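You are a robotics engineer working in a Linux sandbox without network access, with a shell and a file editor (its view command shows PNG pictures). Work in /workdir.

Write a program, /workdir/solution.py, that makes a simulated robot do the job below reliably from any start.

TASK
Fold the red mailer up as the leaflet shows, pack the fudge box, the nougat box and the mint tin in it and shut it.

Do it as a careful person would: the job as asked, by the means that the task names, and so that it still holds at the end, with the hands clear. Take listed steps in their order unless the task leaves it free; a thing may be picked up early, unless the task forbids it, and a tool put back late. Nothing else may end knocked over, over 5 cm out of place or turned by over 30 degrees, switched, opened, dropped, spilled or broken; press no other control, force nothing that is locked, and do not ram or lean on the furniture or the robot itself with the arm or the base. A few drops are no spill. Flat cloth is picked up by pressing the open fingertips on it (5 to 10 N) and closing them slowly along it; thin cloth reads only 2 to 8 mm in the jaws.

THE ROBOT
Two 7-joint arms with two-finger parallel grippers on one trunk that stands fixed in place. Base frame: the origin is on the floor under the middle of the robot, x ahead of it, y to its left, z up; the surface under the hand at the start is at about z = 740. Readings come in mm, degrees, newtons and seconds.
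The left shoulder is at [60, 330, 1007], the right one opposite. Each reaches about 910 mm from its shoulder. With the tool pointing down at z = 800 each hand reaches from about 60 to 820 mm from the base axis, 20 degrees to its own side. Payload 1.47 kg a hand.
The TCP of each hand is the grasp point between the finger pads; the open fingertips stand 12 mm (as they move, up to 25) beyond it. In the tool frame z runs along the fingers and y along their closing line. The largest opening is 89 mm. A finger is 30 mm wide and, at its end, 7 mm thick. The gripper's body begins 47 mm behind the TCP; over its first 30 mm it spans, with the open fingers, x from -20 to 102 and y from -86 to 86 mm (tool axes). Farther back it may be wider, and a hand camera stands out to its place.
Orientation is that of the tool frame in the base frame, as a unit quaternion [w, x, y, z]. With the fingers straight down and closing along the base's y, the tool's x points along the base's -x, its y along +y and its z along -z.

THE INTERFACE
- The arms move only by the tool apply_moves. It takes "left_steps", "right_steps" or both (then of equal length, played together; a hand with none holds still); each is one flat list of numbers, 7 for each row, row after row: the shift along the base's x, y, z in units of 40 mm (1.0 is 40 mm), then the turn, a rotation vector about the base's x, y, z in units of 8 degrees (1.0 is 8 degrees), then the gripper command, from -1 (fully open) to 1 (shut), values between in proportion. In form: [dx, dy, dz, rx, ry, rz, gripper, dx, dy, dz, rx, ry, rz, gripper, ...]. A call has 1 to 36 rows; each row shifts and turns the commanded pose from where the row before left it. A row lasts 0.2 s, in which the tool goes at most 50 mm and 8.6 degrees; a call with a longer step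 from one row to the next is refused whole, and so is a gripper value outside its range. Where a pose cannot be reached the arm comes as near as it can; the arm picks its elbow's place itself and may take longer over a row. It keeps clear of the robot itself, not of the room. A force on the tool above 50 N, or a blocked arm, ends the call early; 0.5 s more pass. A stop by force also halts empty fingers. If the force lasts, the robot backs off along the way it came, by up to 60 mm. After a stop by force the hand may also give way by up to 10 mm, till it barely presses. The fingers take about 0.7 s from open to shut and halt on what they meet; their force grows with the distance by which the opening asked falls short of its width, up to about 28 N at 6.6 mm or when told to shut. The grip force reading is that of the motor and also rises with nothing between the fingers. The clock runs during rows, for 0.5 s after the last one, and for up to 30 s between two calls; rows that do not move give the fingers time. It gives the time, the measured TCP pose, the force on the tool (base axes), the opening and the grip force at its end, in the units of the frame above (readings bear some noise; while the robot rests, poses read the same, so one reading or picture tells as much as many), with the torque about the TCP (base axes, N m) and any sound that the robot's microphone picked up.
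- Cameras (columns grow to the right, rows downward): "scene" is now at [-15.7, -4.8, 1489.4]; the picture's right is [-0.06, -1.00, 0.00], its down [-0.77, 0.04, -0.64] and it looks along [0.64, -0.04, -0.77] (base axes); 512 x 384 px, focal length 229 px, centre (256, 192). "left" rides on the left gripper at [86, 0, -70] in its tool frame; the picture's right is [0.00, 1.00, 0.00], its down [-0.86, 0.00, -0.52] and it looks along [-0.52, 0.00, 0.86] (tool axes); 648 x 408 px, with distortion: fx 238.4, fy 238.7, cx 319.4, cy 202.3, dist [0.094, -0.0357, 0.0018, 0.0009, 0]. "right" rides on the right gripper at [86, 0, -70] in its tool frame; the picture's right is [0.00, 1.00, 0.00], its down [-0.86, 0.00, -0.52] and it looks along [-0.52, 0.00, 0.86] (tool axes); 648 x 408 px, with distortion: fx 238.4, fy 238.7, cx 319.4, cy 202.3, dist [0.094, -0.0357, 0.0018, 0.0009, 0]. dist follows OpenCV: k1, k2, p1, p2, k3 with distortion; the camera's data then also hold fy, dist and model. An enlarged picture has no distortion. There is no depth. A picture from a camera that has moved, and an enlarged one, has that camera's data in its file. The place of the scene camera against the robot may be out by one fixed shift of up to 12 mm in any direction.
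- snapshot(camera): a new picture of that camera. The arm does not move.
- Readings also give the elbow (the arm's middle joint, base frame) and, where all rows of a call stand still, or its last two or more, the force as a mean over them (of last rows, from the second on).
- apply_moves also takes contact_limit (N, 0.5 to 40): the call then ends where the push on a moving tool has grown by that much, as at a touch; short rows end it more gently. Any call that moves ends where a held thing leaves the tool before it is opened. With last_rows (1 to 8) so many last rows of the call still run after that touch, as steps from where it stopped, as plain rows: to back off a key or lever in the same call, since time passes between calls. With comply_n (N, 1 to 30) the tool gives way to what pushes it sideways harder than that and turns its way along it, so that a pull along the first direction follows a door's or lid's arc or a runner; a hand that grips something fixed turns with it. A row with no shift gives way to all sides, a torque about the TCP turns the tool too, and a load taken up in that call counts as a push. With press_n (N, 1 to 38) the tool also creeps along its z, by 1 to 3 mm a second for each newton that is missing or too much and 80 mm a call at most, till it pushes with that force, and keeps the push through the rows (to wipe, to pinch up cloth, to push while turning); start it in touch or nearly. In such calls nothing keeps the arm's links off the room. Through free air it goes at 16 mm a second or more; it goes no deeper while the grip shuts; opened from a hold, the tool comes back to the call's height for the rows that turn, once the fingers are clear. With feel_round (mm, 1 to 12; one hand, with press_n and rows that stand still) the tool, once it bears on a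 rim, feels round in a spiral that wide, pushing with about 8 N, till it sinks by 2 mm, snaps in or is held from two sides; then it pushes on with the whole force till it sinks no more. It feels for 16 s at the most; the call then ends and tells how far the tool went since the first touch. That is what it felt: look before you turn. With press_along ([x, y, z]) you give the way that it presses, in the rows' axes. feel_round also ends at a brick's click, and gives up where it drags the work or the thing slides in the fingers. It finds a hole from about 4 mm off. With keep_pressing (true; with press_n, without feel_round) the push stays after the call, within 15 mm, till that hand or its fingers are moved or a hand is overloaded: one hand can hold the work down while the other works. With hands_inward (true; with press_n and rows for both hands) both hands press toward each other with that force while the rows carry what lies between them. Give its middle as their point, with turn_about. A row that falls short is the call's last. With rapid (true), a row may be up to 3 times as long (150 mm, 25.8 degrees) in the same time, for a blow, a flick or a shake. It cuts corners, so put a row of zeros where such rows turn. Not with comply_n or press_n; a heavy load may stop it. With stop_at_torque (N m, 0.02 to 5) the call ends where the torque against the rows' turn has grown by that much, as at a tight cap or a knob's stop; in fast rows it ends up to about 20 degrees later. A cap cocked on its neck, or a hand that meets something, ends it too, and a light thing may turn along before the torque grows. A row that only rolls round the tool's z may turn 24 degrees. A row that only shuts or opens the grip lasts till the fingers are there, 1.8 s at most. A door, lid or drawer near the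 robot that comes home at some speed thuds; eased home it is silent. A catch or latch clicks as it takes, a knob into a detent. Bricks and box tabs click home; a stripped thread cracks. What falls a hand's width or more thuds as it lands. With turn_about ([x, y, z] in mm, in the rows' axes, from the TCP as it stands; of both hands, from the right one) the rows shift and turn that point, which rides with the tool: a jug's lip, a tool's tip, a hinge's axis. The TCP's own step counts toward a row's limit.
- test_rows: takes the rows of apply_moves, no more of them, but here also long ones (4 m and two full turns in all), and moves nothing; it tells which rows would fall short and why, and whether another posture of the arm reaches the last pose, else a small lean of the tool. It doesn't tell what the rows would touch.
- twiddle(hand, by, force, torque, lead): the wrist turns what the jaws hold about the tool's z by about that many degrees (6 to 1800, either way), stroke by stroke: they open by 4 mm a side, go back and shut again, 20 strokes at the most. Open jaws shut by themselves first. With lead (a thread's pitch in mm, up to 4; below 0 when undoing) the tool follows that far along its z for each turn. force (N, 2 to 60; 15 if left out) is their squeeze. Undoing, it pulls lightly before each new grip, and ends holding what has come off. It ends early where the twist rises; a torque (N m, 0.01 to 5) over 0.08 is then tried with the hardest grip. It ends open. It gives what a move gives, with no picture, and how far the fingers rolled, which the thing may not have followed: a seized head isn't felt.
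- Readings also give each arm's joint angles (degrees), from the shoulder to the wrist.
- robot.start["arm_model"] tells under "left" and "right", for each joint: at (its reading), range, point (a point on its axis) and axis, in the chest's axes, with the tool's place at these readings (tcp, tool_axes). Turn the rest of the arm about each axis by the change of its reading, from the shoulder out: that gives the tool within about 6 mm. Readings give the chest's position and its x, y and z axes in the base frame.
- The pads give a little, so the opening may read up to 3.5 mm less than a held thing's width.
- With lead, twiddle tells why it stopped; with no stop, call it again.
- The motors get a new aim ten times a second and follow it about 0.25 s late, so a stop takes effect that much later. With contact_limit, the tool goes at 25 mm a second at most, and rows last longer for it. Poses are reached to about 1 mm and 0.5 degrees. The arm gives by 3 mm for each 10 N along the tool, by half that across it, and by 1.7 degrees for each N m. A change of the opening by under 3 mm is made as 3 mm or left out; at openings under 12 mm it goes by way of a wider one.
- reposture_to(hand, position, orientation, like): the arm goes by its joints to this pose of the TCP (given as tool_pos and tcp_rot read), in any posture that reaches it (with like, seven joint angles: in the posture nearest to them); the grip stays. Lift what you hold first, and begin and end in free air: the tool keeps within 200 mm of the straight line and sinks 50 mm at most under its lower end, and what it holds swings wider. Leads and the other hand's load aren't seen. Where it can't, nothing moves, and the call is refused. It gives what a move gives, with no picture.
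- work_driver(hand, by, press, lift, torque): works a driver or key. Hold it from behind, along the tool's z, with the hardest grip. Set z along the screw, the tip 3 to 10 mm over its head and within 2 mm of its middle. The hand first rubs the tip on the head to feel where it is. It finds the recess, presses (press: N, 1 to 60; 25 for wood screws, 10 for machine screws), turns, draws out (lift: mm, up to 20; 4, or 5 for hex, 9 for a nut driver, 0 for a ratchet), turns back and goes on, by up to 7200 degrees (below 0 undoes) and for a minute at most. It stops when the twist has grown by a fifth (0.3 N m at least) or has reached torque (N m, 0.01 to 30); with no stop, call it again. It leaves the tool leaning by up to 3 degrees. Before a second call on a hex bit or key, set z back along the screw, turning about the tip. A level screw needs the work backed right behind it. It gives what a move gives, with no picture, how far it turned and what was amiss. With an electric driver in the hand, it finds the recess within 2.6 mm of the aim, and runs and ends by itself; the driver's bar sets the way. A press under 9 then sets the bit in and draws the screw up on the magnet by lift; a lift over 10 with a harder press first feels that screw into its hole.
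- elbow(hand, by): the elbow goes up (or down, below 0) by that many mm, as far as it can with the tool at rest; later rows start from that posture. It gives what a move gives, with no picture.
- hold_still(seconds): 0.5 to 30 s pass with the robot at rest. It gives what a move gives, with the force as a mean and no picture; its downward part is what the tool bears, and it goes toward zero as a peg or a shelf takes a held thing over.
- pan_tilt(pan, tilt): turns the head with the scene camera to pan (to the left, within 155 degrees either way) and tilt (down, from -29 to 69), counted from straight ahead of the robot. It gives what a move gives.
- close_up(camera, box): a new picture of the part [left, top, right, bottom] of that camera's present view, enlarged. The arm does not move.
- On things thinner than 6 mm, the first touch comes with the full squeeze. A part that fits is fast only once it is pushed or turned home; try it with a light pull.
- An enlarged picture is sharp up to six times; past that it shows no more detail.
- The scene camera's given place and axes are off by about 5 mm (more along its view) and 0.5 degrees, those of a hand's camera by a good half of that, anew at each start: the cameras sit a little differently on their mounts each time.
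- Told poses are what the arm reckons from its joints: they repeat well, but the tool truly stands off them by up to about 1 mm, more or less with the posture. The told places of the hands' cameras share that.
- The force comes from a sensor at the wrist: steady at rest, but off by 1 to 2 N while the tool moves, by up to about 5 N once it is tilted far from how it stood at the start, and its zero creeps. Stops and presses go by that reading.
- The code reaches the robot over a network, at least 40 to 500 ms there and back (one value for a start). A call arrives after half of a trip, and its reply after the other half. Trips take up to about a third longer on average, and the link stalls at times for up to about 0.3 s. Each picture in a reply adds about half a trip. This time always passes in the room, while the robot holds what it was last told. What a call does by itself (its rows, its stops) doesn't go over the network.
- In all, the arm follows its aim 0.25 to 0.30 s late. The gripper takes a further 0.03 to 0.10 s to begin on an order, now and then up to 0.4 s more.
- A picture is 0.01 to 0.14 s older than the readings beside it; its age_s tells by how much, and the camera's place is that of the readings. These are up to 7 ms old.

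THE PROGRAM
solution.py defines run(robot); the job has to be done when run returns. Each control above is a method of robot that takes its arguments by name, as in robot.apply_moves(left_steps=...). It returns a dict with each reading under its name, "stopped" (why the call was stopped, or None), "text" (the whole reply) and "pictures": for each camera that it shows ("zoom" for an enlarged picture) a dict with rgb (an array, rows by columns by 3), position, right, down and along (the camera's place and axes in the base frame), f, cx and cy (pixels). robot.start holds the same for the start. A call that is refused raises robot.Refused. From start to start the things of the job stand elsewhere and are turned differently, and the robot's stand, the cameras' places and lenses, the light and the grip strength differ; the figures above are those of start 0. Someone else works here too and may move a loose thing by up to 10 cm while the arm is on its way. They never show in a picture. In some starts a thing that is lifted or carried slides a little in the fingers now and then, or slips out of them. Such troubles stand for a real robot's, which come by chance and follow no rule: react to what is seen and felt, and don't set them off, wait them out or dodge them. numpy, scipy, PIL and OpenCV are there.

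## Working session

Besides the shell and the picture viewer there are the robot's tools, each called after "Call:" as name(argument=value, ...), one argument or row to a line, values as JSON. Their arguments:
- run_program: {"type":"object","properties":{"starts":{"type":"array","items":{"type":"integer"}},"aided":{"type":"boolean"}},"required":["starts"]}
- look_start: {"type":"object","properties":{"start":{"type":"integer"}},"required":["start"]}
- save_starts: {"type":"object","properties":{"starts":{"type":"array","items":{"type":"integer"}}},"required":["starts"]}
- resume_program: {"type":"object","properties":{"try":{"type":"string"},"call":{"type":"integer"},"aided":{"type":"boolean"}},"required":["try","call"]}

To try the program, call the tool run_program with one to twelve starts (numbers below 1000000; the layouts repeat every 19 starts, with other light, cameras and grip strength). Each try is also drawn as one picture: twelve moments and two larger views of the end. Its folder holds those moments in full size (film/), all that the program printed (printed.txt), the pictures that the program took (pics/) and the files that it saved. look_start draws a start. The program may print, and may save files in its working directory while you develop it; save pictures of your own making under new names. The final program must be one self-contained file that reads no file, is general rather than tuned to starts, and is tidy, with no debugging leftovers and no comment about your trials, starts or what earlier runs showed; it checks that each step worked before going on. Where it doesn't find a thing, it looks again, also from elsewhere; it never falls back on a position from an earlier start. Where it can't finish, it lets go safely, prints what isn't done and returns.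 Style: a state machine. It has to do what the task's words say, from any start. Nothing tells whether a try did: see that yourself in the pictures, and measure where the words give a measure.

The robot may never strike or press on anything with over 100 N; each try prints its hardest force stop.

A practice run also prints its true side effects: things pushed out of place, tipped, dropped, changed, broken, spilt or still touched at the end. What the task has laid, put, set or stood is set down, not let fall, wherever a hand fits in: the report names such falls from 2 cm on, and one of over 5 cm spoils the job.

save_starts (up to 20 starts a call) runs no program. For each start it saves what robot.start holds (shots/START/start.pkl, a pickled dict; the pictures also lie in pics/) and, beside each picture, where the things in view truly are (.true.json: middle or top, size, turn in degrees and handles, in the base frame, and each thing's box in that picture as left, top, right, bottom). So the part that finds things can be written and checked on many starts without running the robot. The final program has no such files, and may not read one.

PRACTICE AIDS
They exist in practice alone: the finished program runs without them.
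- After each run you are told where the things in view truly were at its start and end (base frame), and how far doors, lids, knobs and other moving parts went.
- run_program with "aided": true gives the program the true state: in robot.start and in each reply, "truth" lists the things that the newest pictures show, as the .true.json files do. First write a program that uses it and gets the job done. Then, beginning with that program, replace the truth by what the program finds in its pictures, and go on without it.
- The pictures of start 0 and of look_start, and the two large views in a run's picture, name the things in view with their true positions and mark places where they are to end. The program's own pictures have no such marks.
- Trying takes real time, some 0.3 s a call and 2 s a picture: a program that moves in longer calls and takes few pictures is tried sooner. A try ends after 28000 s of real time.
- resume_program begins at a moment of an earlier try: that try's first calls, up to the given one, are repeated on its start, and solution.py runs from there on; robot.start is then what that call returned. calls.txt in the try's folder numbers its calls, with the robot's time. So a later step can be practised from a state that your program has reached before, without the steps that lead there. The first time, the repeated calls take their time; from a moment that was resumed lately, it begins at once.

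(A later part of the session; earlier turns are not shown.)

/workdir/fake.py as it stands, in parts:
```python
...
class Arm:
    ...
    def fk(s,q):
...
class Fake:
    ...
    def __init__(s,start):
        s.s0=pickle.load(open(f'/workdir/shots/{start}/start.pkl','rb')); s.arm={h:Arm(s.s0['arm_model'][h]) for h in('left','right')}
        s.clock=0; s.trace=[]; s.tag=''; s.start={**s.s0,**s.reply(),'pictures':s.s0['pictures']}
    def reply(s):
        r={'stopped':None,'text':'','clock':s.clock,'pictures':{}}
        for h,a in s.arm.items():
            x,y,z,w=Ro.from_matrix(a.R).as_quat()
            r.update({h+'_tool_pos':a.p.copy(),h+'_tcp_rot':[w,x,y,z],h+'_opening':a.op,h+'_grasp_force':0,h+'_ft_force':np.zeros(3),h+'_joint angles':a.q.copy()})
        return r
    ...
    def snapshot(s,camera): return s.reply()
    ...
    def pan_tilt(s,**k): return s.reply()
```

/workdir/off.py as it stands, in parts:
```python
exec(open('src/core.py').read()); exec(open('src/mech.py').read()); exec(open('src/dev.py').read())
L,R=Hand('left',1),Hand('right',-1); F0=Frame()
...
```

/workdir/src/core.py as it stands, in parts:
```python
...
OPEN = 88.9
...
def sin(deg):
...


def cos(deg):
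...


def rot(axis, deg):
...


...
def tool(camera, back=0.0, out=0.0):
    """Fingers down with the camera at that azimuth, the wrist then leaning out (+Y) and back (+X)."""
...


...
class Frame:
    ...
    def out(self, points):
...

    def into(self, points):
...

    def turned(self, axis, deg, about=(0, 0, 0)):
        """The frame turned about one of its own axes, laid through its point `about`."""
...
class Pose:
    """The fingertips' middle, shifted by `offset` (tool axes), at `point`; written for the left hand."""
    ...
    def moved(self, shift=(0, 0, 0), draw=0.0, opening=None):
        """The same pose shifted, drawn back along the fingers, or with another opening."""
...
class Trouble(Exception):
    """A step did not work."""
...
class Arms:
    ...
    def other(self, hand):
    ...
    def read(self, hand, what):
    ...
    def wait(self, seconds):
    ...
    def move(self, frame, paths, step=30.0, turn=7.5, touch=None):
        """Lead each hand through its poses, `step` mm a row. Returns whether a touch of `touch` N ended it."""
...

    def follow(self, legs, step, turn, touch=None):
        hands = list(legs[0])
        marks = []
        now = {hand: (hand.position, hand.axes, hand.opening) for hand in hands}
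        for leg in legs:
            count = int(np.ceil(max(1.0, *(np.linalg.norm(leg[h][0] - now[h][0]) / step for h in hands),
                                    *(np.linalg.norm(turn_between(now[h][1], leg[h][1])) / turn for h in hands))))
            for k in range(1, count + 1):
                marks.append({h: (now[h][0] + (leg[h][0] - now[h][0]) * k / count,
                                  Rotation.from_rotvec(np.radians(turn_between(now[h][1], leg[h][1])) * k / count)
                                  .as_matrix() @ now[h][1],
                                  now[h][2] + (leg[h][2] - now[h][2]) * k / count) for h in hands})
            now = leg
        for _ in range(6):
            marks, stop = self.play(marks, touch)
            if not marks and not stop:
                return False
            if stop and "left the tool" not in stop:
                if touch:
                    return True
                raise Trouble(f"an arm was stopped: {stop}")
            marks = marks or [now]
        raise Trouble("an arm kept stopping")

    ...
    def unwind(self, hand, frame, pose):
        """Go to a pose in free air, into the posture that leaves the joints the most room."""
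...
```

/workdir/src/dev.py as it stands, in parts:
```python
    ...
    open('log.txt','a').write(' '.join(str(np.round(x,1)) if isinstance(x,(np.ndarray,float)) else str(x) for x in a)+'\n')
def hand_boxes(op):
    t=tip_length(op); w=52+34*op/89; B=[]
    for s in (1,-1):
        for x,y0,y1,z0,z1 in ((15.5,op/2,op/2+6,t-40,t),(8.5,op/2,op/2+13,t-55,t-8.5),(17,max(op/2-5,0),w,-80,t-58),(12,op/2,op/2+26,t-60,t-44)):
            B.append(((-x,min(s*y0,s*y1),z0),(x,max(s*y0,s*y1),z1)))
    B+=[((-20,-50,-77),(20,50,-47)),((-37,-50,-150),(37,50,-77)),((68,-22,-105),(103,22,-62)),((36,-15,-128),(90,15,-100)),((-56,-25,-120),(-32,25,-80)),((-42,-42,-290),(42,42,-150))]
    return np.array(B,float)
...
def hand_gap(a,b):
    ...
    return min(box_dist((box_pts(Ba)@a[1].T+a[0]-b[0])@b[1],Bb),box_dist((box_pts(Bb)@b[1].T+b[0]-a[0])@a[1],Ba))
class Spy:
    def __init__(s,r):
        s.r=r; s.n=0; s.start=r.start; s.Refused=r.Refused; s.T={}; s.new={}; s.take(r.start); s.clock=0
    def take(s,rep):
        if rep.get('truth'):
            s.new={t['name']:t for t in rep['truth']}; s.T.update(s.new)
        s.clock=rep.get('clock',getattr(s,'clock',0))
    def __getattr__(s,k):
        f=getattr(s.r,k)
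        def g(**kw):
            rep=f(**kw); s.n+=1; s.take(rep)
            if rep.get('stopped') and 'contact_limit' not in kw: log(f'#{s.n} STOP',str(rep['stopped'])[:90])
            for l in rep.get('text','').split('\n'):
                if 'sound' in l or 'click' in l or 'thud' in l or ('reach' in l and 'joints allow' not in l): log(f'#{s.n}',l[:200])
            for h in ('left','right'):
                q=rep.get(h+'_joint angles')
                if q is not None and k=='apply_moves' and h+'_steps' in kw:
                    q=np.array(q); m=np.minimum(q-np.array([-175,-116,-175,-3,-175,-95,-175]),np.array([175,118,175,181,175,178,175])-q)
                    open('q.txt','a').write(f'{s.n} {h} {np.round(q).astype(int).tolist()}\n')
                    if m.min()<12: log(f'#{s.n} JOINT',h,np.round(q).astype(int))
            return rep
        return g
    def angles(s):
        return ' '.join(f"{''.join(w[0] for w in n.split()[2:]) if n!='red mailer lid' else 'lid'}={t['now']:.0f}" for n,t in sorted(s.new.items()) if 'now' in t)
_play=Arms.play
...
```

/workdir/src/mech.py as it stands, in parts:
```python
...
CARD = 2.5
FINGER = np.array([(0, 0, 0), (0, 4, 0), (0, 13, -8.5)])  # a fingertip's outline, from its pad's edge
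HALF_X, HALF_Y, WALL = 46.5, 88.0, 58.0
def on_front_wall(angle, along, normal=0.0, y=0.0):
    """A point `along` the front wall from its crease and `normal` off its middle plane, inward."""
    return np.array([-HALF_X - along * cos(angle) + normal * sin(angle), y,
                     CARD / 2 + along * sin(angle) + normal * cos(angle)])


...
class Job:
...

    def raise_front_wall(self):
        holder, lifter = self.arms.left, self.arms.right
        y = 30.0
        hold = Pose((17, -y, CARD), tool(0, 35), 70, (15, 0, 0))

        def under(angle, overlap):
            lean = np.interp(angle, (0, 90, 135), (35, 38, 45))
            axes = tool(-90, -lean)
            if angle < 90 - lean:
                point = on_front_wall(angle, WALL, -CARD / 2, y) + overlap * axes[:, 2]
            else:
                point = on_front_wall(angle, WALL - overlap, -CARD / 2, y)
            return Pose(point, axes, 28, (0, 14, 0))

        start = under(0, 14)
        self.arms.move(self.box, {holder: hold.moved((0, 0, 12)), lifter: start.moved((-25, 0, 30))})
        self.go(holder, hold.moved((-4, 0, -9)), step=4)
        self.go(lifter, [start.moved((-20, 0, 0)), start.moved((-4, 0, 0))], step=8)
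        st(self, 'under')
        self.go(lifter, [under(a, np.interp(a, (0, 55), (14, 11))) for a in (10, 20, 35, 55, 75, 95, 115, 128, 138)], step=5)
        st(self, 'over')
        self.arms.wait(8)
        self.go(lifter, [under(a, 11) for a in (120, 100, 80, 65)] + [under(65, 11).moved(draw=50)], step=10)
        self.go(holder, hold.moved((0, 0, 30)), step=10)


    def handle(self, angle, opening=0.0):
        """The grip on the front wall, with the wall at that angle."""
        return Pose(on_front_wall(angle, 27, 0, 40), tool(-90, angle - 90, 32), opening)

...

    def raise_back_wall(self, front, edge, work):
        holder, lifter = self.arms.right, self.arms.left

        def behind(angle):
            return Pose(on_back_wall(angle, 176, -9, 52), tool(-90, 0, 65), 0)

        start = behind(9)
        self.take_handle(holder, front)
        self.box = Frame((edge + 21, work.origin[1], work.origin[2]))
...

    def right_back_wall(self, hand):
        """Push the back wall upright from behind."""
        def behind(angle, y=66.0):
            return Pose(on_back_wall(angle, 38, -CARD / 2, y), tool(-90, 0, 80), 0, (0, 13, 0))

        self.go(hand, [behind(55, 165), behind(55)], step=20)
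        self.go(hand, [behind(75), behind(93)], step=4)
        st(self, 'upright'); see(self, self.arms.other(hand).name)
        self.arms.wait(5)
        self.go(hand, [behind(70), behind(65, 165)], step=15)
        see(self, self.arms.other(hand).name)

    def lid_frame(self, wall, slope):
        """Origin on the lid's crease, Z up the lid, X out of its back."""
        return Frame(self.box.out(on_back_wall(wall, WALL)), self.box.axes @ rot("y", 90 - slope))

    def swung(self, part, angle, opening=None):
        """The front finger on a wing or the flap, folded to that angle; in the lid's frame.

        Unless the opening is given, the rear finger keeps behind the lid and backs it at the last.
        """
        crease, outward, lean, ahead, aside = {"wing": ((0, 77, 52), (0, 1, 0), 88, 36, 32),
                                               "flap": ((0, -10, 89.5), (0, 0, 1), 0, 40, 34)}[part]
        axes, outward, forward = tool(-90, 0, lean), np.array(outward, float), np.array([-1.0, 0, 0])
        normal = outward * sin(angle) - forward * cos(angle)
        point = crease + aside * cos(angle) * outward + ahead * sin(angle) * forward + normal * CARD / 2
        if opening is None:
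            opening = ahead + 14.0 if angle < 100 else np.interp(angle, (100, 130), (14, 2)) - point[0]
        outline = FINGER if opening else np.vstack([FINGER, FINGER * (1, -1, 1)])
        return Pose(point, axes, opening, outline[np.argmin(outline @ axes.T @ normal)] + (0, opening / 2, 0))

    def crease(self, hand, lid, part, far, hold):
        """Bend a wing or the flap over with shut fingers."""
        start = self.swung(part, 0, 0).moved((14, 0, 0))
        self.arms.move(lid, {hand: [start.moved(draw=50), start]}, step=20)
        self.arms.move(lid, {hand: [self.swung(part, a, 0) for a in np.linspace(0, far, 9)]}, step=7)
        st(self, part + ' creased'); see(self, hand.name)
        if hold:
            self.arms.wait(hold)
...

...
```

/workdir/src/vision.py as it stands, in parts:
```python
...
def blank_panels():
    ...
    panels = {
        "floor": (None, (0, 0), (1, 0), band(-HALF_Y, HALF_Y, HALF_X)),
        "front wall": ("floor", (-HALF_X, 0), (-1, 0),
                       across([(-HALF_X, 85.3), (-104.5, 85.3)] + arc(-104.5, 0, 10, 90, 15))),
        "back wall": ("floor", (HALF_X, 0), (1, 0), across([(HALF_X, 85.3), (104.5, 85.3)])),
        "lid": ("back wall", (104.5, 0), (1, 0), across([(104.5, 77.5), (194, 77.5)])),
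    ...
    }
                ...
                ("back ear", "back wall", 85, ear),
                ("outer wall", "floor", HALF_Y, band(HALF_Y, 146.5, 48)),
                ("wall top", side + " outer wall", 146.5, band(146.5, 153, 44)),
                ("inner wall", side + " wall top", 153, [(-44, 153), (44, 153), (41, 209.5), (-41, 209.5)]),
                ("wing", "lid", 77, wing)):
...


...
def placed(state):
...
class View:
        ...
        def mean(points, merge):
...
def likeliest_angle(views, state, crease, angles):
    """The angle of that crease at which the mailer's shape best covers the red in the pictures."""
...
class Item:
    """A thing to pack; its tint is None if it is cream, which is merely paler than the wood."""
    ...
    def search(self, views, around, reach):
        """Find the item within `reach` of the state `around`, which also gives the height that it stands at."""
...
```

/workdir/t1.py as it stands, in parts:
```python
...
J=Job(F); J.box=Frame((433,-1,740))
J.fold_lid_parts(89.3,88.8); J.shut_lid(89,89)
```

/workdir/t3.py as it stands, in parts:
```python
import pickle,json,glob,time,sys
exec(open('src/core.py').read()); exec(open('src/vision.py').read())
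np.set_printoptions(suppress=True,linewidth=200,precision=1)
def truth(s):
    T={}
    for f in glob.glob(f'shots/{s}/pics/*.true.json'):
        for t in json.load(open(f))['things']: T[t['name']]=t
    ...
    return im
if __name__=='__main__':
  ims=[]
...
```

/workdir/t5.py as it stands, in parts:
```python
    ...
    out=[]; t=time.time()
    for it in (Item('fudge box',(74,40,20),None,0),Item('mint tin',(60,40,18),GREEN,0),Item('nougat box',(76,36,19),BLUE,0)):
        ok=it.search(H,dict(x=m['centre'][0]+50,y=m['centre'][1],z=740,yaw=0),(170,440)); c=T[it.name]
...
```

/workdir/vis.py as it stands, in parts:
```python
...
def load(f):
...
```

```bash
cd /workdir && cat > src/job.py <<'EOF'

# ---------------------------------------------------------------- poses on the mailer, for the left hand

FINGER = np.array([(0, 0, 0), (0, 4, 0), (0, 13, -8.5)])  # a fingertip's outline, from its pad's edge
LOOK = Pose((-40, 190, 170), tool(-90, 0, 62), 80)
SURVEY = [Pose((30, 170, 230), tool(-165), OPEN), Pose((110, 140, 240), tool(-25, 0, 10), OPEN),
          Pose((30, 200, 210), tool(-90, 0, 60), OPEN)]
HOLD_DOWN = Pose((0, 84, 61), tool(-90, 0, 86), 70, (-15, 0, 0))
INSET = 72.0  # of the floor's middle from the table's edge, so that the front wall overhangs


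def on_front_wall(angle, along, normal=0.0, y=0.0):
    """A point `along` the front wall from its crease and `normal` off its middle plane, inward."""
    return np.array([-HALF_X - along * cos(angle) + normal * sin(angle), y,
                     CARD / 2 + along * sin(angle) + normal * cos(angle)])


def on_back_wall(angle, along, normal=0.0, y=0.0):
    return on_front_wall(angle, along, normal, y) * (-1, 1, 1)


def under_front_wall(angle):
    """One finger's pad under the front wall's rim."""
    lean = np.interp(angle, (0, 90, 135), (35, 38, 45))
    overlap = np.interp(angle, (0, 55), (14, 11))
    axes = tool(-90, -lean)
    if angle < 90 - lean:
        return Pose(on_front_wall(angle, WALL, -CARD / 2, 30) + overlap * axes[:, 2], axes, 28, (0, 14, 0))
    return Pose(on_front_wall(angle, WALL - overlap, -CARD / 2, 30), axes, 28, (0, 14, 0))


def handle(angle, opening=0.0):
    """The grip on the front wall, with the wall at that angle."""
    return Pose(on_front_wall(angle, 27, 0, 40), tool(-90, angle - 90, 32), opening)


def behind_flap(angle):
    """Shut fingers behind the flap, with the back wall, lid and flap in line at that angle."""
    return Pose(on_back_wall(angle, 176, -9, 52), tool(-90, 0, 65), 0)


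def behind_back_wall(angle, y=66.0):
    return Pose(on_back_wall(angle, 40, -CARD / 2, y), tool(-90, 0, 68), 0, (0, 13, 0))


def behind_ear(back, wall, angle, radius=30.0):
    """A fingertip's corner behind a front or back ear that is folded to that angle."""
    point = on_front_wall(wall, 23, radius * sin(angle), 85 + radius * cos(angle)) * (-1 if back else 1, 1, 1)
    swing = np.interp(angle, (20, 100), (0, 25)) if back else 0
    return Pose(point, rot("z", swing) @ tool(-90, 0, 55 if back else 45), 0, (15, 0, 0))


def against_side(point, normal, lean, opening):
    """The inner finger touching the side's outer face at that point."""
    axes, profile = tool(-180, 0, lean), FINGER * (1, -1, 1)
    return Pose(point, axes, opening, profile[np.argmin(profile @ axes.T @ normal)] - (0, opening / 2, 0))


def raising_side(angle):
    """Shut fingers under the side, which is straight and raised to that angle."""
    along, normal = np.array([0, cos(angle), sin(angle)]), np.array([0, sin(angle), -cos(angle)])
    lean = np.interp(angle, (20, 70), (38, 18))
    crease = np.array([np.interp(angle, (20, 60), (-26, -16)), HALF_Y, CARD / 2]) + normal * CARD / 2
    if angle < 90 - lean:
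        return Pose(crease + 121.5 * along, tool(-180, 0, lean), 0, (0, -13, -16))
    return against_side(crease + 108 * along, normal, lean, 0)


def rolling_side(angle):
    """The inner finger rolling the inner wall over by that angle, the outer finger backing the outer wall."""
    along, normal = np.array([0, -sin(angle), cos(angle)]), np.array([0, cos(angle), sin(angle)])
    crease = np.array([-16, HALF_Y - 6.5 * sin(angle / 2), 59.75 + 6.5 * cos(angle / 2)])
    point = crease + 42 * along + normal * CARD / 2
    lean = np.interp(angle, (0, 90, 150), (18, 15, 0))
    opening = (92 - point[1]) / cos(lean) if angle >= 90 else np.interp(angle, (0, 60), (0, 53))
    return against_side(point, normal, lean, opening)


def swinging(part, angle, opening=None):
    """The front finger on a wing or the flap, folded to that angle; in the lid's frame.

    Unless the opening is given, the rear finger keeps behind the lid and backs it at the last.
    """
    crease, outward, lean, ahead, aside = {"wing": ((0, 77, 52), (0, 1, 0), 88, 36, 32),
                                           "flap": ((0, -10, LID), (0, 0, 1), 0, 40, 34)}[part]
    axes, outward, forward = tool(-90, 0, lean), np.array(outward, float), np.array([-1.0, 0, 0])
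    normal = outward * sin(angle) - forward * cos(angle)
    point = crease + aside * cos(angle) * outward + ahead * sin(angle) * forward + normal * CARD / 2
    if opening is None:
        opening = ahead + 14.0 if angle < 100 else np.interp(angle, (100, 130), (14, 2)) - point[0]
    profile = FINGER if opening else np.vstack([FINGER, FINGER * (1, -1, 1)])
    return Pose(point, axes, opening, profile[np.argmin(profile @ axes.T @ normal)] + (0, opening / 2, 0))


def astride(wall, gape, flap, depth):
    """Upright fingers astride the flap's crease: one on the lid, which gapes by that angle, one on the flap."""
    crease = on_back_wall(wall, WALL) + LID * np.array([-cos(gape), 0, sin(gape)])
    rear = crease[0] + (depth * cos(gape) + CARD / 2) / sin(gape)
    front = crease[0] - (depth * cos(flap - gape) + CARD / 2) / sin(flap - gape)
    return Pose(((rear + front) / 2, -10, crease[2] - depth), tool(-90), rear - front)


def on_lid(x, z):
    """The rear fingertip at that place over the lid."""
    return Pose((x, -10, z), tool(-90), 75, (0, -37.5, 0))


# ---------------------------------------------------------------- the job

class Job:
    """Each state is a method that does one step, checks it and names the next state."""

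    def __init__(self, robot):
        self.robot = robot
        self.arms = Arms(robot)
        self.left, self.right = self.arms.hands
        self.mailer = {"x": 550.0, "y": 0.0, "z": 740.0, "yaw": 0.0}  # with its creases and the cameras' mounts
        self.items = [Item("fudge box", (74, 40, 20), None, -1), Item("mint tin", (60, 40, 18), GREEN, 1),
                      Item("nougat box", (76, 36, 19), BLUE, 0)]
        self.packed = []
        self.views = []
        self.bench = None  # where the mailer is worked on
        self.holder = self.held_at = None  # the hand on the front wall, and the mailer's frame when it took hold
        self.load = None  # the hand that carries an item, and its grip

    def run(self, state="survey"):
        failures = {}
        while state != "done":
            try:
                state = getattr(self, state)()
            except (Trouble, self.robot.Refused) as trouble:
                failures[state] = failures.get(state, 0) + 1
                print(f"{state.replace('_', ' ')}: {trouble}")
                if not self.clear_hands() or failures[state] > (5 if state == "pack" else 2):
                    print(f"Not done: {state.replace('_', ' ')} and all that follows. The mailer is not shut.")
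                    return
        print("The mailer is folded, packed and shut.")

    # -- moving

    @property
    def box(self):
        return placed(self.mailer)

    def go(self, hand, path, frame=None, **options):
        return self.arms.move(frame or self.box, {hand: path}, **options)

    def press(self, hand, pose, by, frame=None):
        """Press down at the pose, aiming `by` past it."""
        self.go(hand, pose.moved((0, 0, 10)), frame, step=15)
        before = self.arms.read(hand, "ft_force")[2]
        self.go(hand, pose.moved(by), frame, step=3.5)
        if self.arms.read(hand, "ft_force")[2] - before < 4:
            raise Trouble("the fingers met nothing to press on")

    def take_hold(self, hand):
        """Grip the front wall and set it upright."""
        if self.holder is not hand:
            self.let_go()
            self.look("front wall")
            grip = handle(self.mailer["front wall"], 36)
            self.go(hand, [grip.moved(draw=110), grip.moved(draw=60)])
            self.go(hand, grip, step=15)
            self.holder, self.held_at = hand, self.box
            if not 1 < self.arms.grip(hand, 0) < 6:
                raise Trouble("the front wall is not in the jaws")
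            self.go(hand, handle(90), turn=4)
            self.rest_angle, self.mailer["front wall"] = self.mailer["front wall"], 90.0

    def let_go(self):
        if self.holder:
            hand, self.holder = self.holder, None
            self.go(hand, handle(self.rest_angle), self.held_at, turn=4)
            self.arms.grip(hand, 36)
            self.go(hand, handle(self.rest_angle, 36).moved(draw=70), self.held_at, step=15)
            self.mailer["front wall"] = self.rest_angle

    def clear_hands(self):
        """Let go of everything and draw back. Returns whether that worked."""
        try:
            if self.load:
                self.put_back()
            for hand in sorted(self.arms.hands, key=lambda hand: hand is self.holder):
                if hand is self.holder:
                    self.let_go()
                elif hand.position[2] < self.mailer["z"] + 160:
                    self.arms.grip(hand, min(OPEN, max(hand.opening, self.arms.read(hand, "opening")) + 16))
                    self.arms.shift(hand, -75 * hand.axes[:, 2] + (0, 0, 10))
                self.arms.shift(hand, (0, 0, max(0.0, self.mailer["z"] + 240 - hand.position[2])))
        except (Trouble, self.robot.Refused) as trouble:
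            print(f"drawing back: {trouble}")
            return False
        return True

    # -- looking

    def snap(self, camera):
        return View(camera, self.robot.snapshot(camera=camera)["pictures"][camera])

    def look(self, *creases):
        """Measure where the mailer is and how those creases stand, with the cameras of the free hands."""
        free = [hand for hand in self.arms.hands if hand is not self.holder]
        for shift in ((0, 0, 0), (-30, 30, 90)):
            self.arms.move(self.box, {hand: LOOK.moved(shift) for hand in free})
            self.views = [self.snap(hand.name) for hand in free]
            state, share = self.measure(self.mailer, creases)
            if share < 0.6:
                state, share = self.measure(search_mailer(self.views, self.mailer, (126, 126), 32)[0], creases)
            if share >= 0.6:
                self.mailer = state
                return
        raise Trouble("the mailer doesn't look as it should")

    def measure(self, guess, creases):
        spread = {"x": 8, "y": 8, "yaw": 3, **dict.fromkeys(creases, 10)}
        state, _ = fit(self.views, mailer_faces, RED, guess, spread, (14, 10, 7))
        state.update({crease: guess.get(crease, 0.0) for crease in creases})
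        for crease in creases:
            state[crease] = likeliest_angle(self.views, state, crease, state[crease] + np.arange(-96, 49, 8))
        return fit(self.views, mailer_faces, RED, state, spread, (10, 7, 5, 3, 3))

    def expect(self, crease, low, high):
        if not low <= self.mailer[crease] <= high:
            raise Trouble(f"the {crease} stands at {self.mailer[crease]:.0f} degrees")

    # -- states: getting ready

    def survey(self):
        """Find the blank and the items, and calibrate the hands' cameras on the blank."""
        whole = {**self.mailer, "x": 550.0, "y": 0.0, "yaw": 0.0}
        for pan in (0, 30, -30):
            self.robot.pan_tilt(pan=pan, tilt=50)
            rough, score = search_mailer([self.snap(name) for name in ("scene", "left", "right")], whole, (300, 400), 88)
            if score > 0.8:
                break
        else:
            raise Trouble("the mailer is not to be seen")
        over = placed({**rough, "yaw": 0})
        for hand in sorted(self.arms.hands, key=lambda hand: hand.side * (rough["y"] - hand.position[1]), reverse=True):
            self.arms.unwind(hand, over, SURVEY[0])
        views = []
        for pose in SURVEY:
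            self.arms.move(over, {hand: pose for hand in self.arms.hands})
            views += [self.snap(hand.name) for hand in self.arms.hands]
        mounts = {(hand.name, name): 3.0 if "shift" in name else 0.4 for hand in self.arms.hands for name in MOUNT}
        state, share = fit(views, mailer_faces, RED, search_mailer(views[:2], rough, (112, 112), 24)[0],
                           {"x": 8, "y": 8, "z": 3, "yaw": 3, **mounts}, (14, 10, 7, 5, 3, 3, 2))
        if share < 0.7:
            raise Trouble("the pictures of the blank don't agree")
        self.mailer = state
        for item in self.items:
            item.search(views[:2], {**state, "x": state["x"] + 40}, (170, 450))
        return "find_edge"

    def find_edge(self):
        """Feel for the table's front edge, and choose a place on it with room on both sides."""
        over = placed({**self.mailer, "yaw": 0})
        left, right = (over.out(hand.flip @ self.feel_edge(hand, over)) for hand in self.arms.hands)
        yaw = np.degrees(np.arctan2(right[0] - left[0], left[1] - right[1]))
        edge = placed({**self.mailer, "x": (left[0] + right[0]) / 2, "yaw": yaw})
        sides = [edge.into(placed(item.state).origin)[1] for item in self.items if item.state]
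        low, high = max([y for y in sides if y < 0], default=-290), min([y for y in sides if y > 0], default=290)
        least, most = low + 290, high - 270
        y = np.clip(-self.mailer["y"], least, most) if least < most else (least + most) / 2
        self.bench = Frame(edge.out((INSET, np.clip(y, -80, 80), 0)), edge.axes)
        return "align"

    def feel_edge(self, hand, frame):
        for x in (-190, -230, -270):
            above = Pose((x, 120, 25), tool(-90), 0)
            self.go(hand, [above.moved((0, 0, 60)), above.moved((0, 0, -15))], frame)
            if not self.go(hand, above.moved((0, 0, -39)), frame, step=3, touch=4):
                touched = self.go(hand, above.moved((110, 0, -39)), frame, step=1.5, touch=4)
                tip = self.arms.tip(hand, frame)
                self.go(hand, [Pose(tip + (-10, 0, z), above.axes, 0) for z in (0, 100)], frame)
                if touched:
                    return tip + (14, 0, 0)
                break
        raise Trouble("the table's edge is not to be felt")

    def align(self):
        """Slide the flat blank to the bench under two fingertips."""
        press = Pose((0, 0, CARD), tool(-90), 70)
        for _ in range(7):
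            self.look()
            box = self.box
            shift, turn = self.bench.origin - box.origin, self.bench.yaw - box.yaw
            if np.all(np.abs(shift @ self.bench.axes) < (3.5, 8, 5)) and abs(turn) < 1.5:
                return "raise_front_wall"
            goal = Frame(box.origin + 1.1 * shift * (1, 1, 0), rot("z", box.yaw + np.clip(1.1 * turn, -40, 40)))
            self.go(self.left, press.moved((0, 0, 60)))
            self.press(self.left, press, (0, 0, -5.5))
            self.go(self.left, press.moved((0, 0, -5.5)), goal, step=8, turn=2.5)
            self.go(self.left, press.moved((0, 0, 40)), goal, step=10)
            self.mailer.update(x=self.bench.origin[0], y=self.bench.origin[1], yaw=box.yaw + np.clip(turn, -36, 36))
        raise Trouble("the blank doesn't stay at the table's edge")

    # -- states: folding

    def raise_front_wall(self):
        holder, lifter = self.left, self.right
        self.look("front wall")
        first = max(0.0, self.mailer["front wall"] - 8)
        if first == 0 and np.linalg.norm(self.bench.into(self.box.origin)[:2]) > 12:
            return "align"
        hold, start = Pose((17, -30, CARD), tool(0, 35), 70, (15, 0, 0)), under_front_wall(first)
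        self.arms.move(self.box, {holder: [hold.moved((0, 80, 110)), hold.moved((0, 0, 20))],
                                  lifter: [start.moved((-25, 60, 110)), start.moved((-25, 0, 30))]})
        self.press(holder, hold, (-4, 0, -9))
        self.go(lifter, [start.moved((-20, 0, 0)), start.moved((-4, 0, 0))], step=8)
        self.go(lifter, [under_front_wall(a) for a in (10, 20, 35, 55, 75, 95, 115, 128, 138) if a > first], step=5)
        self.arms.wait(8)
        self.go(lifter, [under_front_wall(a) for a in (120, 100, 80, 65)] + [under_front_wall(65).moved(draw=50)], step=10)
        self.go(holder, hold.moved((0, 0, 30)), step=10)
        self.arms.move(self.box, {holder: hold.moved((0, 80, 110)), lifter: start.moved((-25, 80, 130))})
        self.mailer["front wall"] = 79.0
        self.look("front wall")
        self.expect("front wall", 66, 100)
        return "raise_back_wall"

    def raise_back_wall(self):
        holder, lifter = self.right, self.left
        self.look("front wall", "back wall")
        first = max(9.0, self.mailer["back wall"] - 8)
        start = behind_flap(first)
        if first > 9:
            self.go(lifter, [start.moved((0, 110, 30)), start.moved((0, 60, 0)), start], step=15)
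        else:
            self.tip_onto(holder, lifter, start)
        floor = Pose((-2, 10, CARD), tool(-90, 0, 15), 0, (-15, 0, 0))
        side = Pose((0, 170, CARD), tool(-90, 0, 35), 50, (-15, 0, 0))
        if first < 30:
            self.go(holder, floor.moved((0, 25, 75)))
            self.press(holder, floor, (0, 0, -6))
            self.go(lifter, [behind_flap(a) for a in [*np.arange(first + 6, 81, 5), *range(75, 34, -5)]], step=16)
            self.go(holder, [floor.moved((0, 5, 20)), floor.moved((0, 80, 40))])
        self.press(holder, side, (0, -3, -7))
        self.go(lifter, [behind_flap(a) for a in np.linspace(max(first, 35), 146, 23)], step=16)
        self.arms.wait(8)
        self.go(lifter, [behind_flap(a) for a in range(140, 69, -5)] + [behind_flap(70).moved((0, 110, 0))], step=16)
        self.go(holder, side.moved((0, 0, 40)), step=10)
        self.mailer["back wall"] = 81.0
        self.look("front wall", "back wall", "lid")
        self.expect("back wall", 68, 100)
        return "fold_left_ears"

    def tip_onto(self, holder, lifter, peg):
        """Rock the blank over the table's edge, so that the flap lifts and the other hand gets under it."""
        self.take_hold(holder)
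        brink = Frame(self.bench.out((21 - INSET, 0, 0)), self.bench.axes)
        self.arms.move(brink, {holder: handle(85), lifter: peg.moved((0, 60, 60))}, step=15)
        self.go(holder, handle(90), brink.turned("y", -13, (-21, 0, 0)), turn=3)
        self.go(lifter, [peg.moved((0, 50, 0)), peg], brink, step=15)
        self.go(holder, handle(85), brink, turn=3)
        self.held_at = Frame(self.bench.out((4, 0, 0)), self.bench.axes)
        self.arms.move(self.held_at, {holder: handle(85), lifter: peg}, step=10)
        self.mailer.update(x=self.held_at.origin[0], y=self.held_at.origin[1], yaw=self.held_at.yaw)
        self.let_go()

    def fold_left_ears(self):
        self.fold_ears(self.left)
        return "fold_right_ears"

    def fold_right_ears(self):
        self.fold_ears(self.right)
        return "right_back_wall"

    def fold_ears(self, hand):
        self.take_hold(self.arms.other(hand))
        ears = [f"{hand.name} front ear", f"{hand.name} back ear"]
        self.look("back wall")
        for back, ear in enumerate(ears):
            if self.mailer.get(ear, 0) < 60:
                wall, far = (np.clip(self.mailer["back wall"], 70, 80), 150) if back else (90, 140)
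                start = behind_ear(back, wall, -40, 38)
                self.go(hand, [start.moved((0, 60, 25)), start])
                self.go(hand, [behind_ear(back, wall, a) for a in range(-10, far + 1, 10)], step=6)
                self.arms.wait(6)
                self.go(hand, [behind_ear(back, wall, a) for a in range(far - 20, 49, -20)], step=12)
                self.go(hand, behind_ear(back, wall, 50).moved((0, 70, 25)))
                self.mailer[ear] = 86.0
        self.look("back wall", *ears)
        for ear in ears:
            self.expect(ear, 60, 140)

    def right_back_wall(self):
        """Folding the ears draws the back wall open; it has to stand upright before the sides close."""
        self.take_hold(self.left)
        self.look("back wall")
        first = self.mailer["back wall"] - 14
        self.go(self.right, [behind_back_wall(first, 175).moved((0, 0, 20)), behind_back_wall(first, 130), behind_back_wall(first)], step=20)
        self.go(self.right, [behind_back_wall(80), behind_back_wall(94)], step=4)
        self.arms.wait(4)
        self.go(self.right, [behind_back_wall(70), behind_back_wall(65, 130), behind_back_wall(65, 175).moved((0, 0, 20))], step=15)
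        self.mailer["back wall"] = 83.0
        self.look("back wall")
        self.expect("back wall", 78.5, 100)
        return "fold_right_side"

    def fold_right_side(self):
        self.fold_side(self.right)
        return "fold_left_side"

    def fold_left_side(self):
        self.fold_side(self.left)
        self.let_go()
        return "pack"

    def fold_side(self, hand):
        """Raise a side, roll its inner wall down over the ears and press the tab home."""
        holder = self.arms.other(hand)
        creases = [f"{hand.name} {part}" for part in ("outer wall", "wall top", "inner wall")]
        self.take_hold(holder)
        self.look("back wall", *creases)
        start = raising_side(13)
        self.go(hand, [start.moved((0, 25, 130)), start.moved((0, 25, 40))])
        self.go(holder, handle(90), self.held_at.turned("x", 7.5 * hand.side, (0, -95 * hand.side, 0)), turn=2)
        self.go(hand, [start.moved((0, 20, 0)), start], step=10)
        self.go(holder, handle(90).moved((0, 0, -2)), self.held_at, turn=2)
        self.go(hand, [raising_side(a) for a in range(20, 91, 10)] + [rolling_side(a) for a in (15, 30, 45)], step=10)
        self.go(hand, [rolling_side(a) for a in (60, 75, 90, 105, 120, 135, 150, 160, 168, 175)], step=5)
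        pinch = Pose((-16, 84.75, rolling_side(180).point[2]), tool(-180), 0)
        self.go(hand, pinch.moved(opening=12), step=2)
        self.arms.grip(hand, 0)
        self.go(hand, pinch.moved((0, 0, -14)), step=1.5)
        self.arms.grip(hand, 26)
        self.go(hand, pinch.moved((0, 0, 60), opening=26), step=15)
        self.arms.grip(hand, 0)
        top = Pose((-14, 82, 61), tool(-180), 0)
        self.press(hand, top, (0, 0, -8))
        self.arms.wait(1.5)
        self.go(hand, [top.moved((0, 0, 20)), top.moved((-10, 60, 70))], step=20)
        self.mailer.update(dict.fromkeys(creases, 90.0))
        self.rest_angle = 90.0
        self.look("back wall", creases[0])
        self.expect(creases[0], 83, 97)

    # -- states: packing

    def pack(self):
        """Pack the next item: the two outer ones first, then the one between them."""
        self.look("back wall", "lid")
        if len(self.packed) == len(self.items):
            return "fold_lid_parts"
        item = self.items[len(self.packed)]
        hand, grip = self.pick(item)
        self.place(hand, item, grip)
        return "pack"

    def pick(self, item):
        """Grip the item across its width and lift it. Returns the hand and its grip, in the item's frame."""
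        length, width, height = item.size
        grip = Pose((-7, 0, 7 if item.slot else height - 8.5), tool(-180, -8), width + 12)
        if not item.state:
            self.search_table(item)
        hand = self.left if self.box.into(placed(item.state).origin)[1] > 0 else self.right
        aimed = None
        for _ in range(5):
            yaw = (item.state["yaw"] * hand.side + 55) % 180 - 55
            frame = placed({**item.state, "yaw": yaw * hand.side})
            if aimed and np.linalg.norm(frame.origin - aimed.origin) < 6 and abs(frame.yaw - aimed.yaw) < 8:
                break
            self.go(hand, [grip.moved((0, 0, 75 if aimed else 130), opening=OPEN)], frame)
            aimed = frame
            if not item.search([self.snap(hand.name)], item.state, (126, 126)):
                item.state = None
                raise Trouble(f"the {item.name} is not where it was")
        self.go(hand, grip.moved((0, 0, 30)), frame, step=15)
        if self.go(hand, grip, frame, step=4, touch=8):
            raise Trouble(f"the fingers landed on the {item.name}")
        if not width - 5 < self.arms.grip(hand, width - 3) < width + 3:
            raise Trouble(f"the {item.name} is not in the jaws")
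        self.load = hand, grip.moved(opening=width - 3), frame
        self.go(hand, self.load[1].moved((0, 0, 45)), frame, step=10)
        return self.load[:2]

    def search_table(self, item):
        for shift in ((30, 0, 0), (130, 130, 30)):
            self.arms.move(self.box, {hand: SURVEY[0].moved(shift) for hand in self.arms.hands})
            views = [self.snap(hand.name) for hand in self.arms.hands]
            self.arms.move(self.box, {hand: LOOK for hand in self.arms.hands})
            if item.search(views, {**self.mailer, "x": self.mailer["x"] + 150}, (230, 520)):
                return
        raise Trouble(f"the {item.name} is not to be seen")

    def put_back(self):
        (hand, grip, frame), self.load = self.load, None
        self.arms.shift(hand, (0, 0, max(0.0, self.mailer["z"] + 100 - hand.position[2])))
        self.go(hand, [grip.moved((0, 0, 80)), grip.moved((0, 0, 20))], frame)
        self.go(hand, grip, frame, step=3, touch=4)

    def place(self, hand, item, grip):
        """Set the item down inside. Beside a wall the hand leans inward, since the fingers' backs slope."""
        length, width, height = item.size
        if item.slot:
            spot = Frame(self.box.out((3, item.slot * (23 + width / 2), CARD)), self.box.axes)
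            spot = spot.turned("x", 15 * item.slot, (0, -item.slot * width / 2, 0))
        else:
            middle = np.mean([self.box.into(placed(other.state).origin)[1] for other in self.packed])
            spot = Frame(self.box.out((3, middle, 25.5 - grip.point[2])), self.box.axes)

        def shifted(x, y, z):
            return Frame(spot.origin + self.box.axes @ (x, y * hand.side, z), spot.axes)

        self.go(hand, grip.moved((0, 0, 80)), self.load[2], step=15)
        self.go(hand, grip, shifted(-25, 190, 80), step=20, turn=6)
        self.go(hand, grip, shifted(-25, 0, 78), step=20)
        self.go(hand, grip, shifted(-2, 0, 68), step=10)
        self.go(hand, grip, shifted(0, 0, 30), step=5, touch=5)
        self.go(hand, grip, shifted(0, 0, 0), step=2.5, touch=4)
        self.arms.grip(hand, width + 6)
        self.load = None
        self.go(hand, grip.moved(opening=width + 6), shifted(-2, 0, 30), step=8)
        self.go(hand, grip.moved(opening=width + 6), shifted(-30, 0, 130))
        self.look()
        if not item.search(self.views, {**self.mailer, "z": self.mailer["z"] + CARD}, (21, 63)):
            item.state = None
            raise Trouble(f"the {item.name} is not in the mailer")
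        self.packed.append(item)

    # -- states: shutting

    def lid_frame(self):
        """Origin on the lid's crease, Z up the lid, X out of its back."""
        wall = self.mailer["back wall"]
        return Frame(self.box.out(on_back_wall(wall, WALL)), self.box.axes @ rot("y", 90 - wall - self.mailer["lid"]))

    def fold_lid_parts(self):
        """The wings are folded far, to clear the side walls; the flap only a little, so that it will hold the lid."""
        left, right = self.arms.hands
        self.look("back wall", "lid")
        lid = self.lid_frame()
        hold, between = Pose((0, 60, 54), tool(-90, 0, 88), 44), Pose((40, 170, 160), tool(-90, 0, 50), 0)
        self.arms.move(lid, {left: [hold.moved(draw=100), hold.moved(draw=12)], right: between}, step=20)
        self.go(left, hold.moved(opening=14), lid, step=4)
        if not 1 < self.arms.grip(left, 0) < 6:
            raise Trouble("the lid is not in the jaws")
        self.crease(right, lid, "flap", 120)
        self.go(right, [swinging("flap", 40, 0).moved(draw=40), between], lid)
        self.fold_wing(right, lid)
        self.go(right, HOLD_DOWN.moved((0, 50, 10)), step=15)
        self.press(right, HOLD_DOWN, (0, 0, -7))
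        self.arms.grip(left, 20)
        self.go(left, [hold.moved(draw=25, opening=20), hold.moved(draw=85, opening=30)], lid, step=15)
        self.fold_wing(left, lid)
        self.go(right, [HOLD_DOWN.moved((0, 0, 8)), HOLD_DOWN.moved((0, 70, 15))], step=10)
        self.mailer.update({"flap": 57.0, "left wing": 94.0, "right wing": 94.0})
        self.look("back wall", "lid", "flap", "left wing", "right wing")
        self.expect("flap", 40, 90)
        self.expect("left wing", 82, 125)
        self.expect("right wing", 82, 125)
        return "shut_lid"

    def crease(self, hand, lid, part, far):
        """Bend a wing or the flap over with shut fingers."""
        start = swinging(part, 0, 0).moved((14, 0, 0))
        self.go(hand, [start.moved(draw=50), start], lid, step=20)
        self.go(hand, [swinging(part, a, 0) for a in np.linspace(0, far, 9)], lid, step=7)
        self.go(hand, [swinging(part, a, 0) for a in np.linspace(far, 40, 5)[1:]], lid, step=12)

    def fold_wing(self, hand, lid):
        self.crease(hand, lid, "wing", 140)
        self.go(hand, swinging("wing", 40), lid, step=12)
        self.arms.grip(hand, hand.opening)
        self.go(hand, [swinging("wing", a) for a in (60, 80, 100, 115, 130, 145, 165)], lid, step=6)
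        self.arms.wait(4)
        back = [swinging("wing", a) for a in (140, 120, 100, 75)]
        self.go(hand, back + [back[-1].moved(draw=70)], lid, step=12)

    def shut_lid(self):
        """Lead the lid down with the flap bent in, so that it passes inside the front wall, and press it shut."""
        left, right = self.arms.hands
        self.look("back wall", "lid", "flap")
        wall = self.mailer["back wall"]
        gape = 180 - wall - self.mailer["lid"]
        self.go(right, HOLD_DOWN.moved((0, 60, 12)), step=20)
        self.press(right, HOLD_DOWN, (0, 0, -7))
        self.go(left, [Pose((30, 150, 225), tool(-90, 0, 30), 50), Pose((30, -10, 215), tool(-90), 50)])
        if gape > 30:
            first = astride(wall, gape, 113, np.interp(gape, (46, 65, 90), (28, 22, 12)))
            wide = first.moved((10, 0, 0), opening=first.opening + 16)
            self.go(left, wide.moved((0, 0, 45)))
            ways = [way for way in ((65, 108, 22), (46, 113, 28), (35, 115, 28), (24, 110, 20)) if way[0] < gape - 5]
            self.go(left, [wide, first] + [astride(min(wall, 88), *way) for way in ways], step=5)
        else:
            self.go(left, on_lid(5, 100))
        self.go(left, [on_lid(5, 70), on_lid(-10, 63), on_lid(-20, 53)], step=4)
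        self.arms.wait(10)
        self.go(left, [on_lid(-20, 75), on_lid(-20, 130)], step=10)
        self.go(right, [HOLD_DOWN.moved((0, 0, 8)), HOLD_DOWN.moved((0, 70, 15))], step=10)
        self.mailer.update({"back wall": 90.0, "lid": 91.0, "flap": 89.0})
        self.look("lid")
        self.expect("lid", 85, 100)
        return "done"


def run(robot):
    Job(robot).run()
EOF
python3 - <<'EOF'
s=open('src/core.py').read()
s=s.replace('''    def follow(self, legs''','''    def shift(self, hand, by):
        self.follow([{hand: (hand.position + by, hand.axes, hand.opening)}], 15.0, 7.5)

    def follow(self, legs''')
open('src/core.py','w').write(s)
EOF
cat > sim.py <<'EOF'
"""Offline run of the job on the kinematic fake: joint margins, reach, hand gaps."""
import sys,json,glob
for f in('core','vision','job'): exec(open(f'src/{f}.py').read())
d=open('src/dev.py').read(); exec(d[d.index('def hand_boxes'):d.index('class Spy')])
from fake import *
E=[425,265,468,412,375,478,268,388,315,360,420,262,428,378,315,412,320,268,378]
def truth(s):
    T={}
    for f in glob.glob(f'shots/{s}/pics/*.true.json'):
        for t in json.load(open(f))['things']: T[t['name']]=t
    return T
def simulate(s):
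    global fit,search_mailer
    F=Fake(s); T=truth(s); m=T['red mailer']; J=Job(F); A=J.arms
    true=dict(x=m['centre'][0],y=m['centre'][1],z=740.,yaw=m['yaw']+90)
    J.snap=lambda c:None
    search_mailer=lambda *a:(dict(true),1); fit=lambda v,sh,t,g,*a:(g,1)
    J.measure=lambda g,cr:({**{c:0. for c in cr},**g},1)
    def isearch(it):
        def f(views,around,reach):
            t=T[it.name]; it.state=dict(x=t['centre'][0],y=t['centre'][1],z=740.,yaw=t['yaw']) if reach[0]>30 else {**J.mailer,'y':J.mailer['y']+43*it.slot}; return True
        return f
    for it in J.items: it.search=isearch(it)
    def press(hand,pose,by,frame=None): J.go(hand,[pose.moved((0,0,10)),pose.moved(by)],frame,step=5)
    J.press=press
    g0=A.grip
    def grip(h,o): g0(h,o); return max(o,3)
    A.grip=grip
    def feel(hand,frame):
        p=Pose((-190,120,-14),tool(-90),0); J.go(hand,[p.moved((0,0,100)),p,p.moved((40,0,0)),p.moved((30,0,100))],frame); return np.array([E[s]-frame.origin[0],120,0])
    J.feel_edge=feel
    state='survey'
    while state!='done':
        F.tag=state; nxt=getattr(J,state)()
        if state=='fold_right_side': J.mailer['back wall']=89.
        if state=='fold_left_ears': J.mailer['back wall']=70.
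        state=nxt
    return F,J
LO=np.array([-175,-116,-175,-3,-175,-95,-175]); HI=np.array([175,118,175,181,175,178,175])
if __name__=='__main__':
  gaps='g' in sys.argv
  for s in [int(a) for a in sys.argv[1:] if a!='g'] or range(19):
    F,J=simulate(s); out={}
    for k,(tag,tr) in enumerate(F.trace):
        for h,(q,p,R,op,err) in tr.items():
            mg=np.minimum(q-LO,HI-q); o=out.setdefault((tag,h[0]),dict(m=999,e=0,r=999,z=9999,w=999))
            if mg.min()<o['m']: o['m']=mg.min(); o['j']=f'q{mg.argmin()+1}={q[mg.argmin()]:.0f}'
            o['e']=max(o['e'],err); P=F.arm[h].fk(q)[2]
            o['r']=min(o['r'],np.hypot(*(P[4]-P[0])[:2])); o['z']=min(o['z'],P[3][2],P[4][2]); o['w']=min(o['w'],abs(q[5]))
        if gaps and k%4==0:
            g=hand_gap(*[(t[1],t[2],t[3]) for t in tr.values()]); o=out[tag,'l']; o['g']=min(o.get('g',999),g)
    print(s,np.round(J.bench.origin[:2]),f'{F.clock:.0f}s',' | '.join(f"{t} {h} "+' '.join([o['j']]*int(o['m']<6)+[f"ERR{o['e']:.0f}"]*int(o['e']>1)+[f"r{o['r']:.0f}"]*int(o['r']<130)+[f"z{o['z']:.0f}"]*int(o['z']<810)+[f"gap{o.get('g',0):.0f}"]*int(o.get('g',99)<10)) for (t,h),o in out.items() if o['m']<6 or o['e']>1 or o['r']<130 or o['z']<810 or o.get('g',99)<10),flush=True)
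EOF
time python3 sim.py 4 g; time python3 sim.py
```

```text
4 [447.   1.] 547s raise_back_wall r q7=-170 | fold_left_ears l q7=-175 | fold_left_side l q7=-175 | pack l q1=172 | pack r q7=-175
0 [497. -32.] 545s fold_left_ears l q7=-175 | fold_right_side r q1=-175 ERR99 | fold_left_side l q7=-175 ERR79 | fold_left_side r q3=170 | pack l q1=175 | pack r q3=175 | fold_lid_parts r q1=-169 | shut_lid l q1=175
1 [337.  22.] 546s find_edge l q4=180 | raise_front_wall r q4=181 ERR46 r102 | raise_back_wall l q4=180 r118 | raise_back_wall r q4=175 | fold_left_ears r q2=-116 | fold_right_ears l q4=181 | fold_right_ears r q6=178 | right_back_wall r q6=178 | fold_right_side r q6=178 ERR646 r54 | fold_left_side r q1=175 ERR387 r17 | pack r q1=175 ERR651 r17 | fold_lid_parts l q2=118 | fold_lid_parts r q6=-95 z755 | shut_lid r q6=-93 z755
2 [540.   0.] 546s survey r ERR10 | align l ERR77 | raise_front_wall l q4=-3 ERR301 | raise_back_wall l q4=-3 ERR213 | fold_left_ears l q4=-3 ERR203 | fold_right_ears l q4=-3 ERR216 | right_back_wall l q4=-3 | fold_right_side l q4=-3 ERR174 | fold_right_side r q7=-175 | fold_left_side l q4=-3 ERR218 | pack l q4=-3 ERR173 | fold_lid_parts l q4=-3 ERR173 | shut_lid l q4=-3 ERR178
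3 [484. -27.] 544s raise_front_wall r q3=175 | fold_left_side l q7=-175
4 [447.   1.] 547s raise_back_wall r q7=-170 | fold_left_ears l q7=-175 | fold_left_side l q7=-175 | pack l q1=172 | pack r q7=-175
5 [550.   0.] 544s raise_front_wall l q2=118 ERR381 z747 | raise_front_wall r q3=175 | raise_back_wall l q4=-3 ERR168 | fold_left_side l q2=115 | pack l q2=115 | fold_lid_parts l q2=118
6 [340. 101.] 544s survey l q7=-171 | find_edge l q4=181 ERR4 r121 | align r q4=175 | raise_back_wall l q4=178 | raise_back_wall r q7=-175 ERR11 | fold_left_ears r q2=118 ERR11 | fold_right_ears l q4=181 r127 | fold_right_ears r q2=118 ERR56 | fold_right_side r q7=-175 | fold_left_side l q2=118 | pack l q2=118 | pack r q3=175 | fold_lid_parts l q2=118 | fold_lid_parts r q7=-171 | shut_lid r q7=-170
7 [460.  85.] 546s raise_front_wall r q3=175 | fold_left_side l q7=-175 | pack l q7=-175 ERR60 | fold_lid_parts l q2=118
8 [387. -14.] 545s raise_front_wall r q4=179 r119 | fold_right_side r q7=-175 | fold_left_side l q7=-175 | pack l q1=175 ERR6 | fold_lid_parts r q7=-169
9 [432. 114.] 546s raise_front_wall r q3=175 | fold_left_side l q1=-175 ERR44 | pack l q7=-175 ERR387 | fold_lid_parts l q2=118
10 [492. 104.] 546s survey r q4=-3 ERR108 | find_edge r q4=-3 ERR151 | align r q4=-3 ERR214 | raise_front_wall r q4=-3 ERR258 | raise_back_wall r q4=-3 ERR234 | fold_left_ears r q4=-3 ERR224 | fold_right_ears r q4=-3 ERR228 | right_back_wall r q4=-3 ERR211 | fold_right_side r q4=-3 ERR211 | fold_left_side l q7=-175 | fold_left_side r q4=-3 ERR211 | pack l q7=-175 ERR819 r46 | pack r q4=-3 ERR211 | fold_lid_parts l q3=-175 ERR113 | fold_lid_parts r q4=-3 ERR211 | shut_lid l q3=-175 ERR163
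11 [334.  94.] 547s align l q4=180 r106 | raise_front_wall r q4=176 | raise_back_wall l q4=177 | fold_right_ears l q4=181 r102 | fold_right_side r q7=-175 | fold_left_side l q7=-175 | fold_left_side r q4=175 | pack r q3=171 | fold_lid_parts r q7=-171 | shut_lid r q7=-175
12 [ 500. -120.] 546s raise_front_wall l q4=-3 ERR987 | raise_back_wall l q3=-175 ERR298 z730 | fold_left_ears l q3=-175 ERR221 | fold_right_ears l q3=-175 ERR216 | right_back_wall l q3=-175 | fold_right_side l q3=-175 ERR170 | fold_right_side r q7=-175 | fold_left_side l q3=-175 ERR204 | pack l q3=-175 ERR204 | pack r q7=-175 | fold_lid_parts l q3=-175 ERR204 | fold_lid_parts r q1=170 | shut_lid l q3=-175 ERR204
13 [450.  32.] 547s align r q4=175 | raise_back_wall r q7=-173 | fold_left_ears l q7=-175 | fold_right_side r q7=-175 | fold_left_side l q7=-175 | pack l q7=-175 ERR59 | fold_lid_parts l q2=118
14 [387.   0.] 546s align l q4=177 | raise_front_wall r q4=177 | fold_right_side r q7=-175 | pack r q1=175 ERR15 | fold_lid_parts l q2=114
15 [484.  47.] 544s raise_front_wall r q3=175 | fold_left_side l q7=-175 | pack l q7=-175
16 [392. -57.] 543s raise_front_wall r q4=181 ERR4 r106 | fold_right_side r q7=-175 | pack r q7=-175 ERR25
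17 [340.   0.] 547s align r q4=181 r103 | raise_front_wall r q4=181 ERR12 r96 | raise_back_wall r q2=-115 | fold_left_ears r q2=-116 | fold_right_ears l q4=177 | fold_right_ears r q2=-116 ERR24 | right_back_wall r q2=-116 ERR24 | fold_right_side r q2=-116 ERR174 r119 | fold_left_side l q7=-175 | pack r q7=-175 | fold_lid_parts r q7=-175 | shut_lid r q7=-175
18 [450.  46.] 546s raise_front_wall r q3=175
real	0m4.967s
user	0m4.919s
sys	0m0.088s

real	1m8.185s
user	1m8.251s
sys	0m0.092s
```

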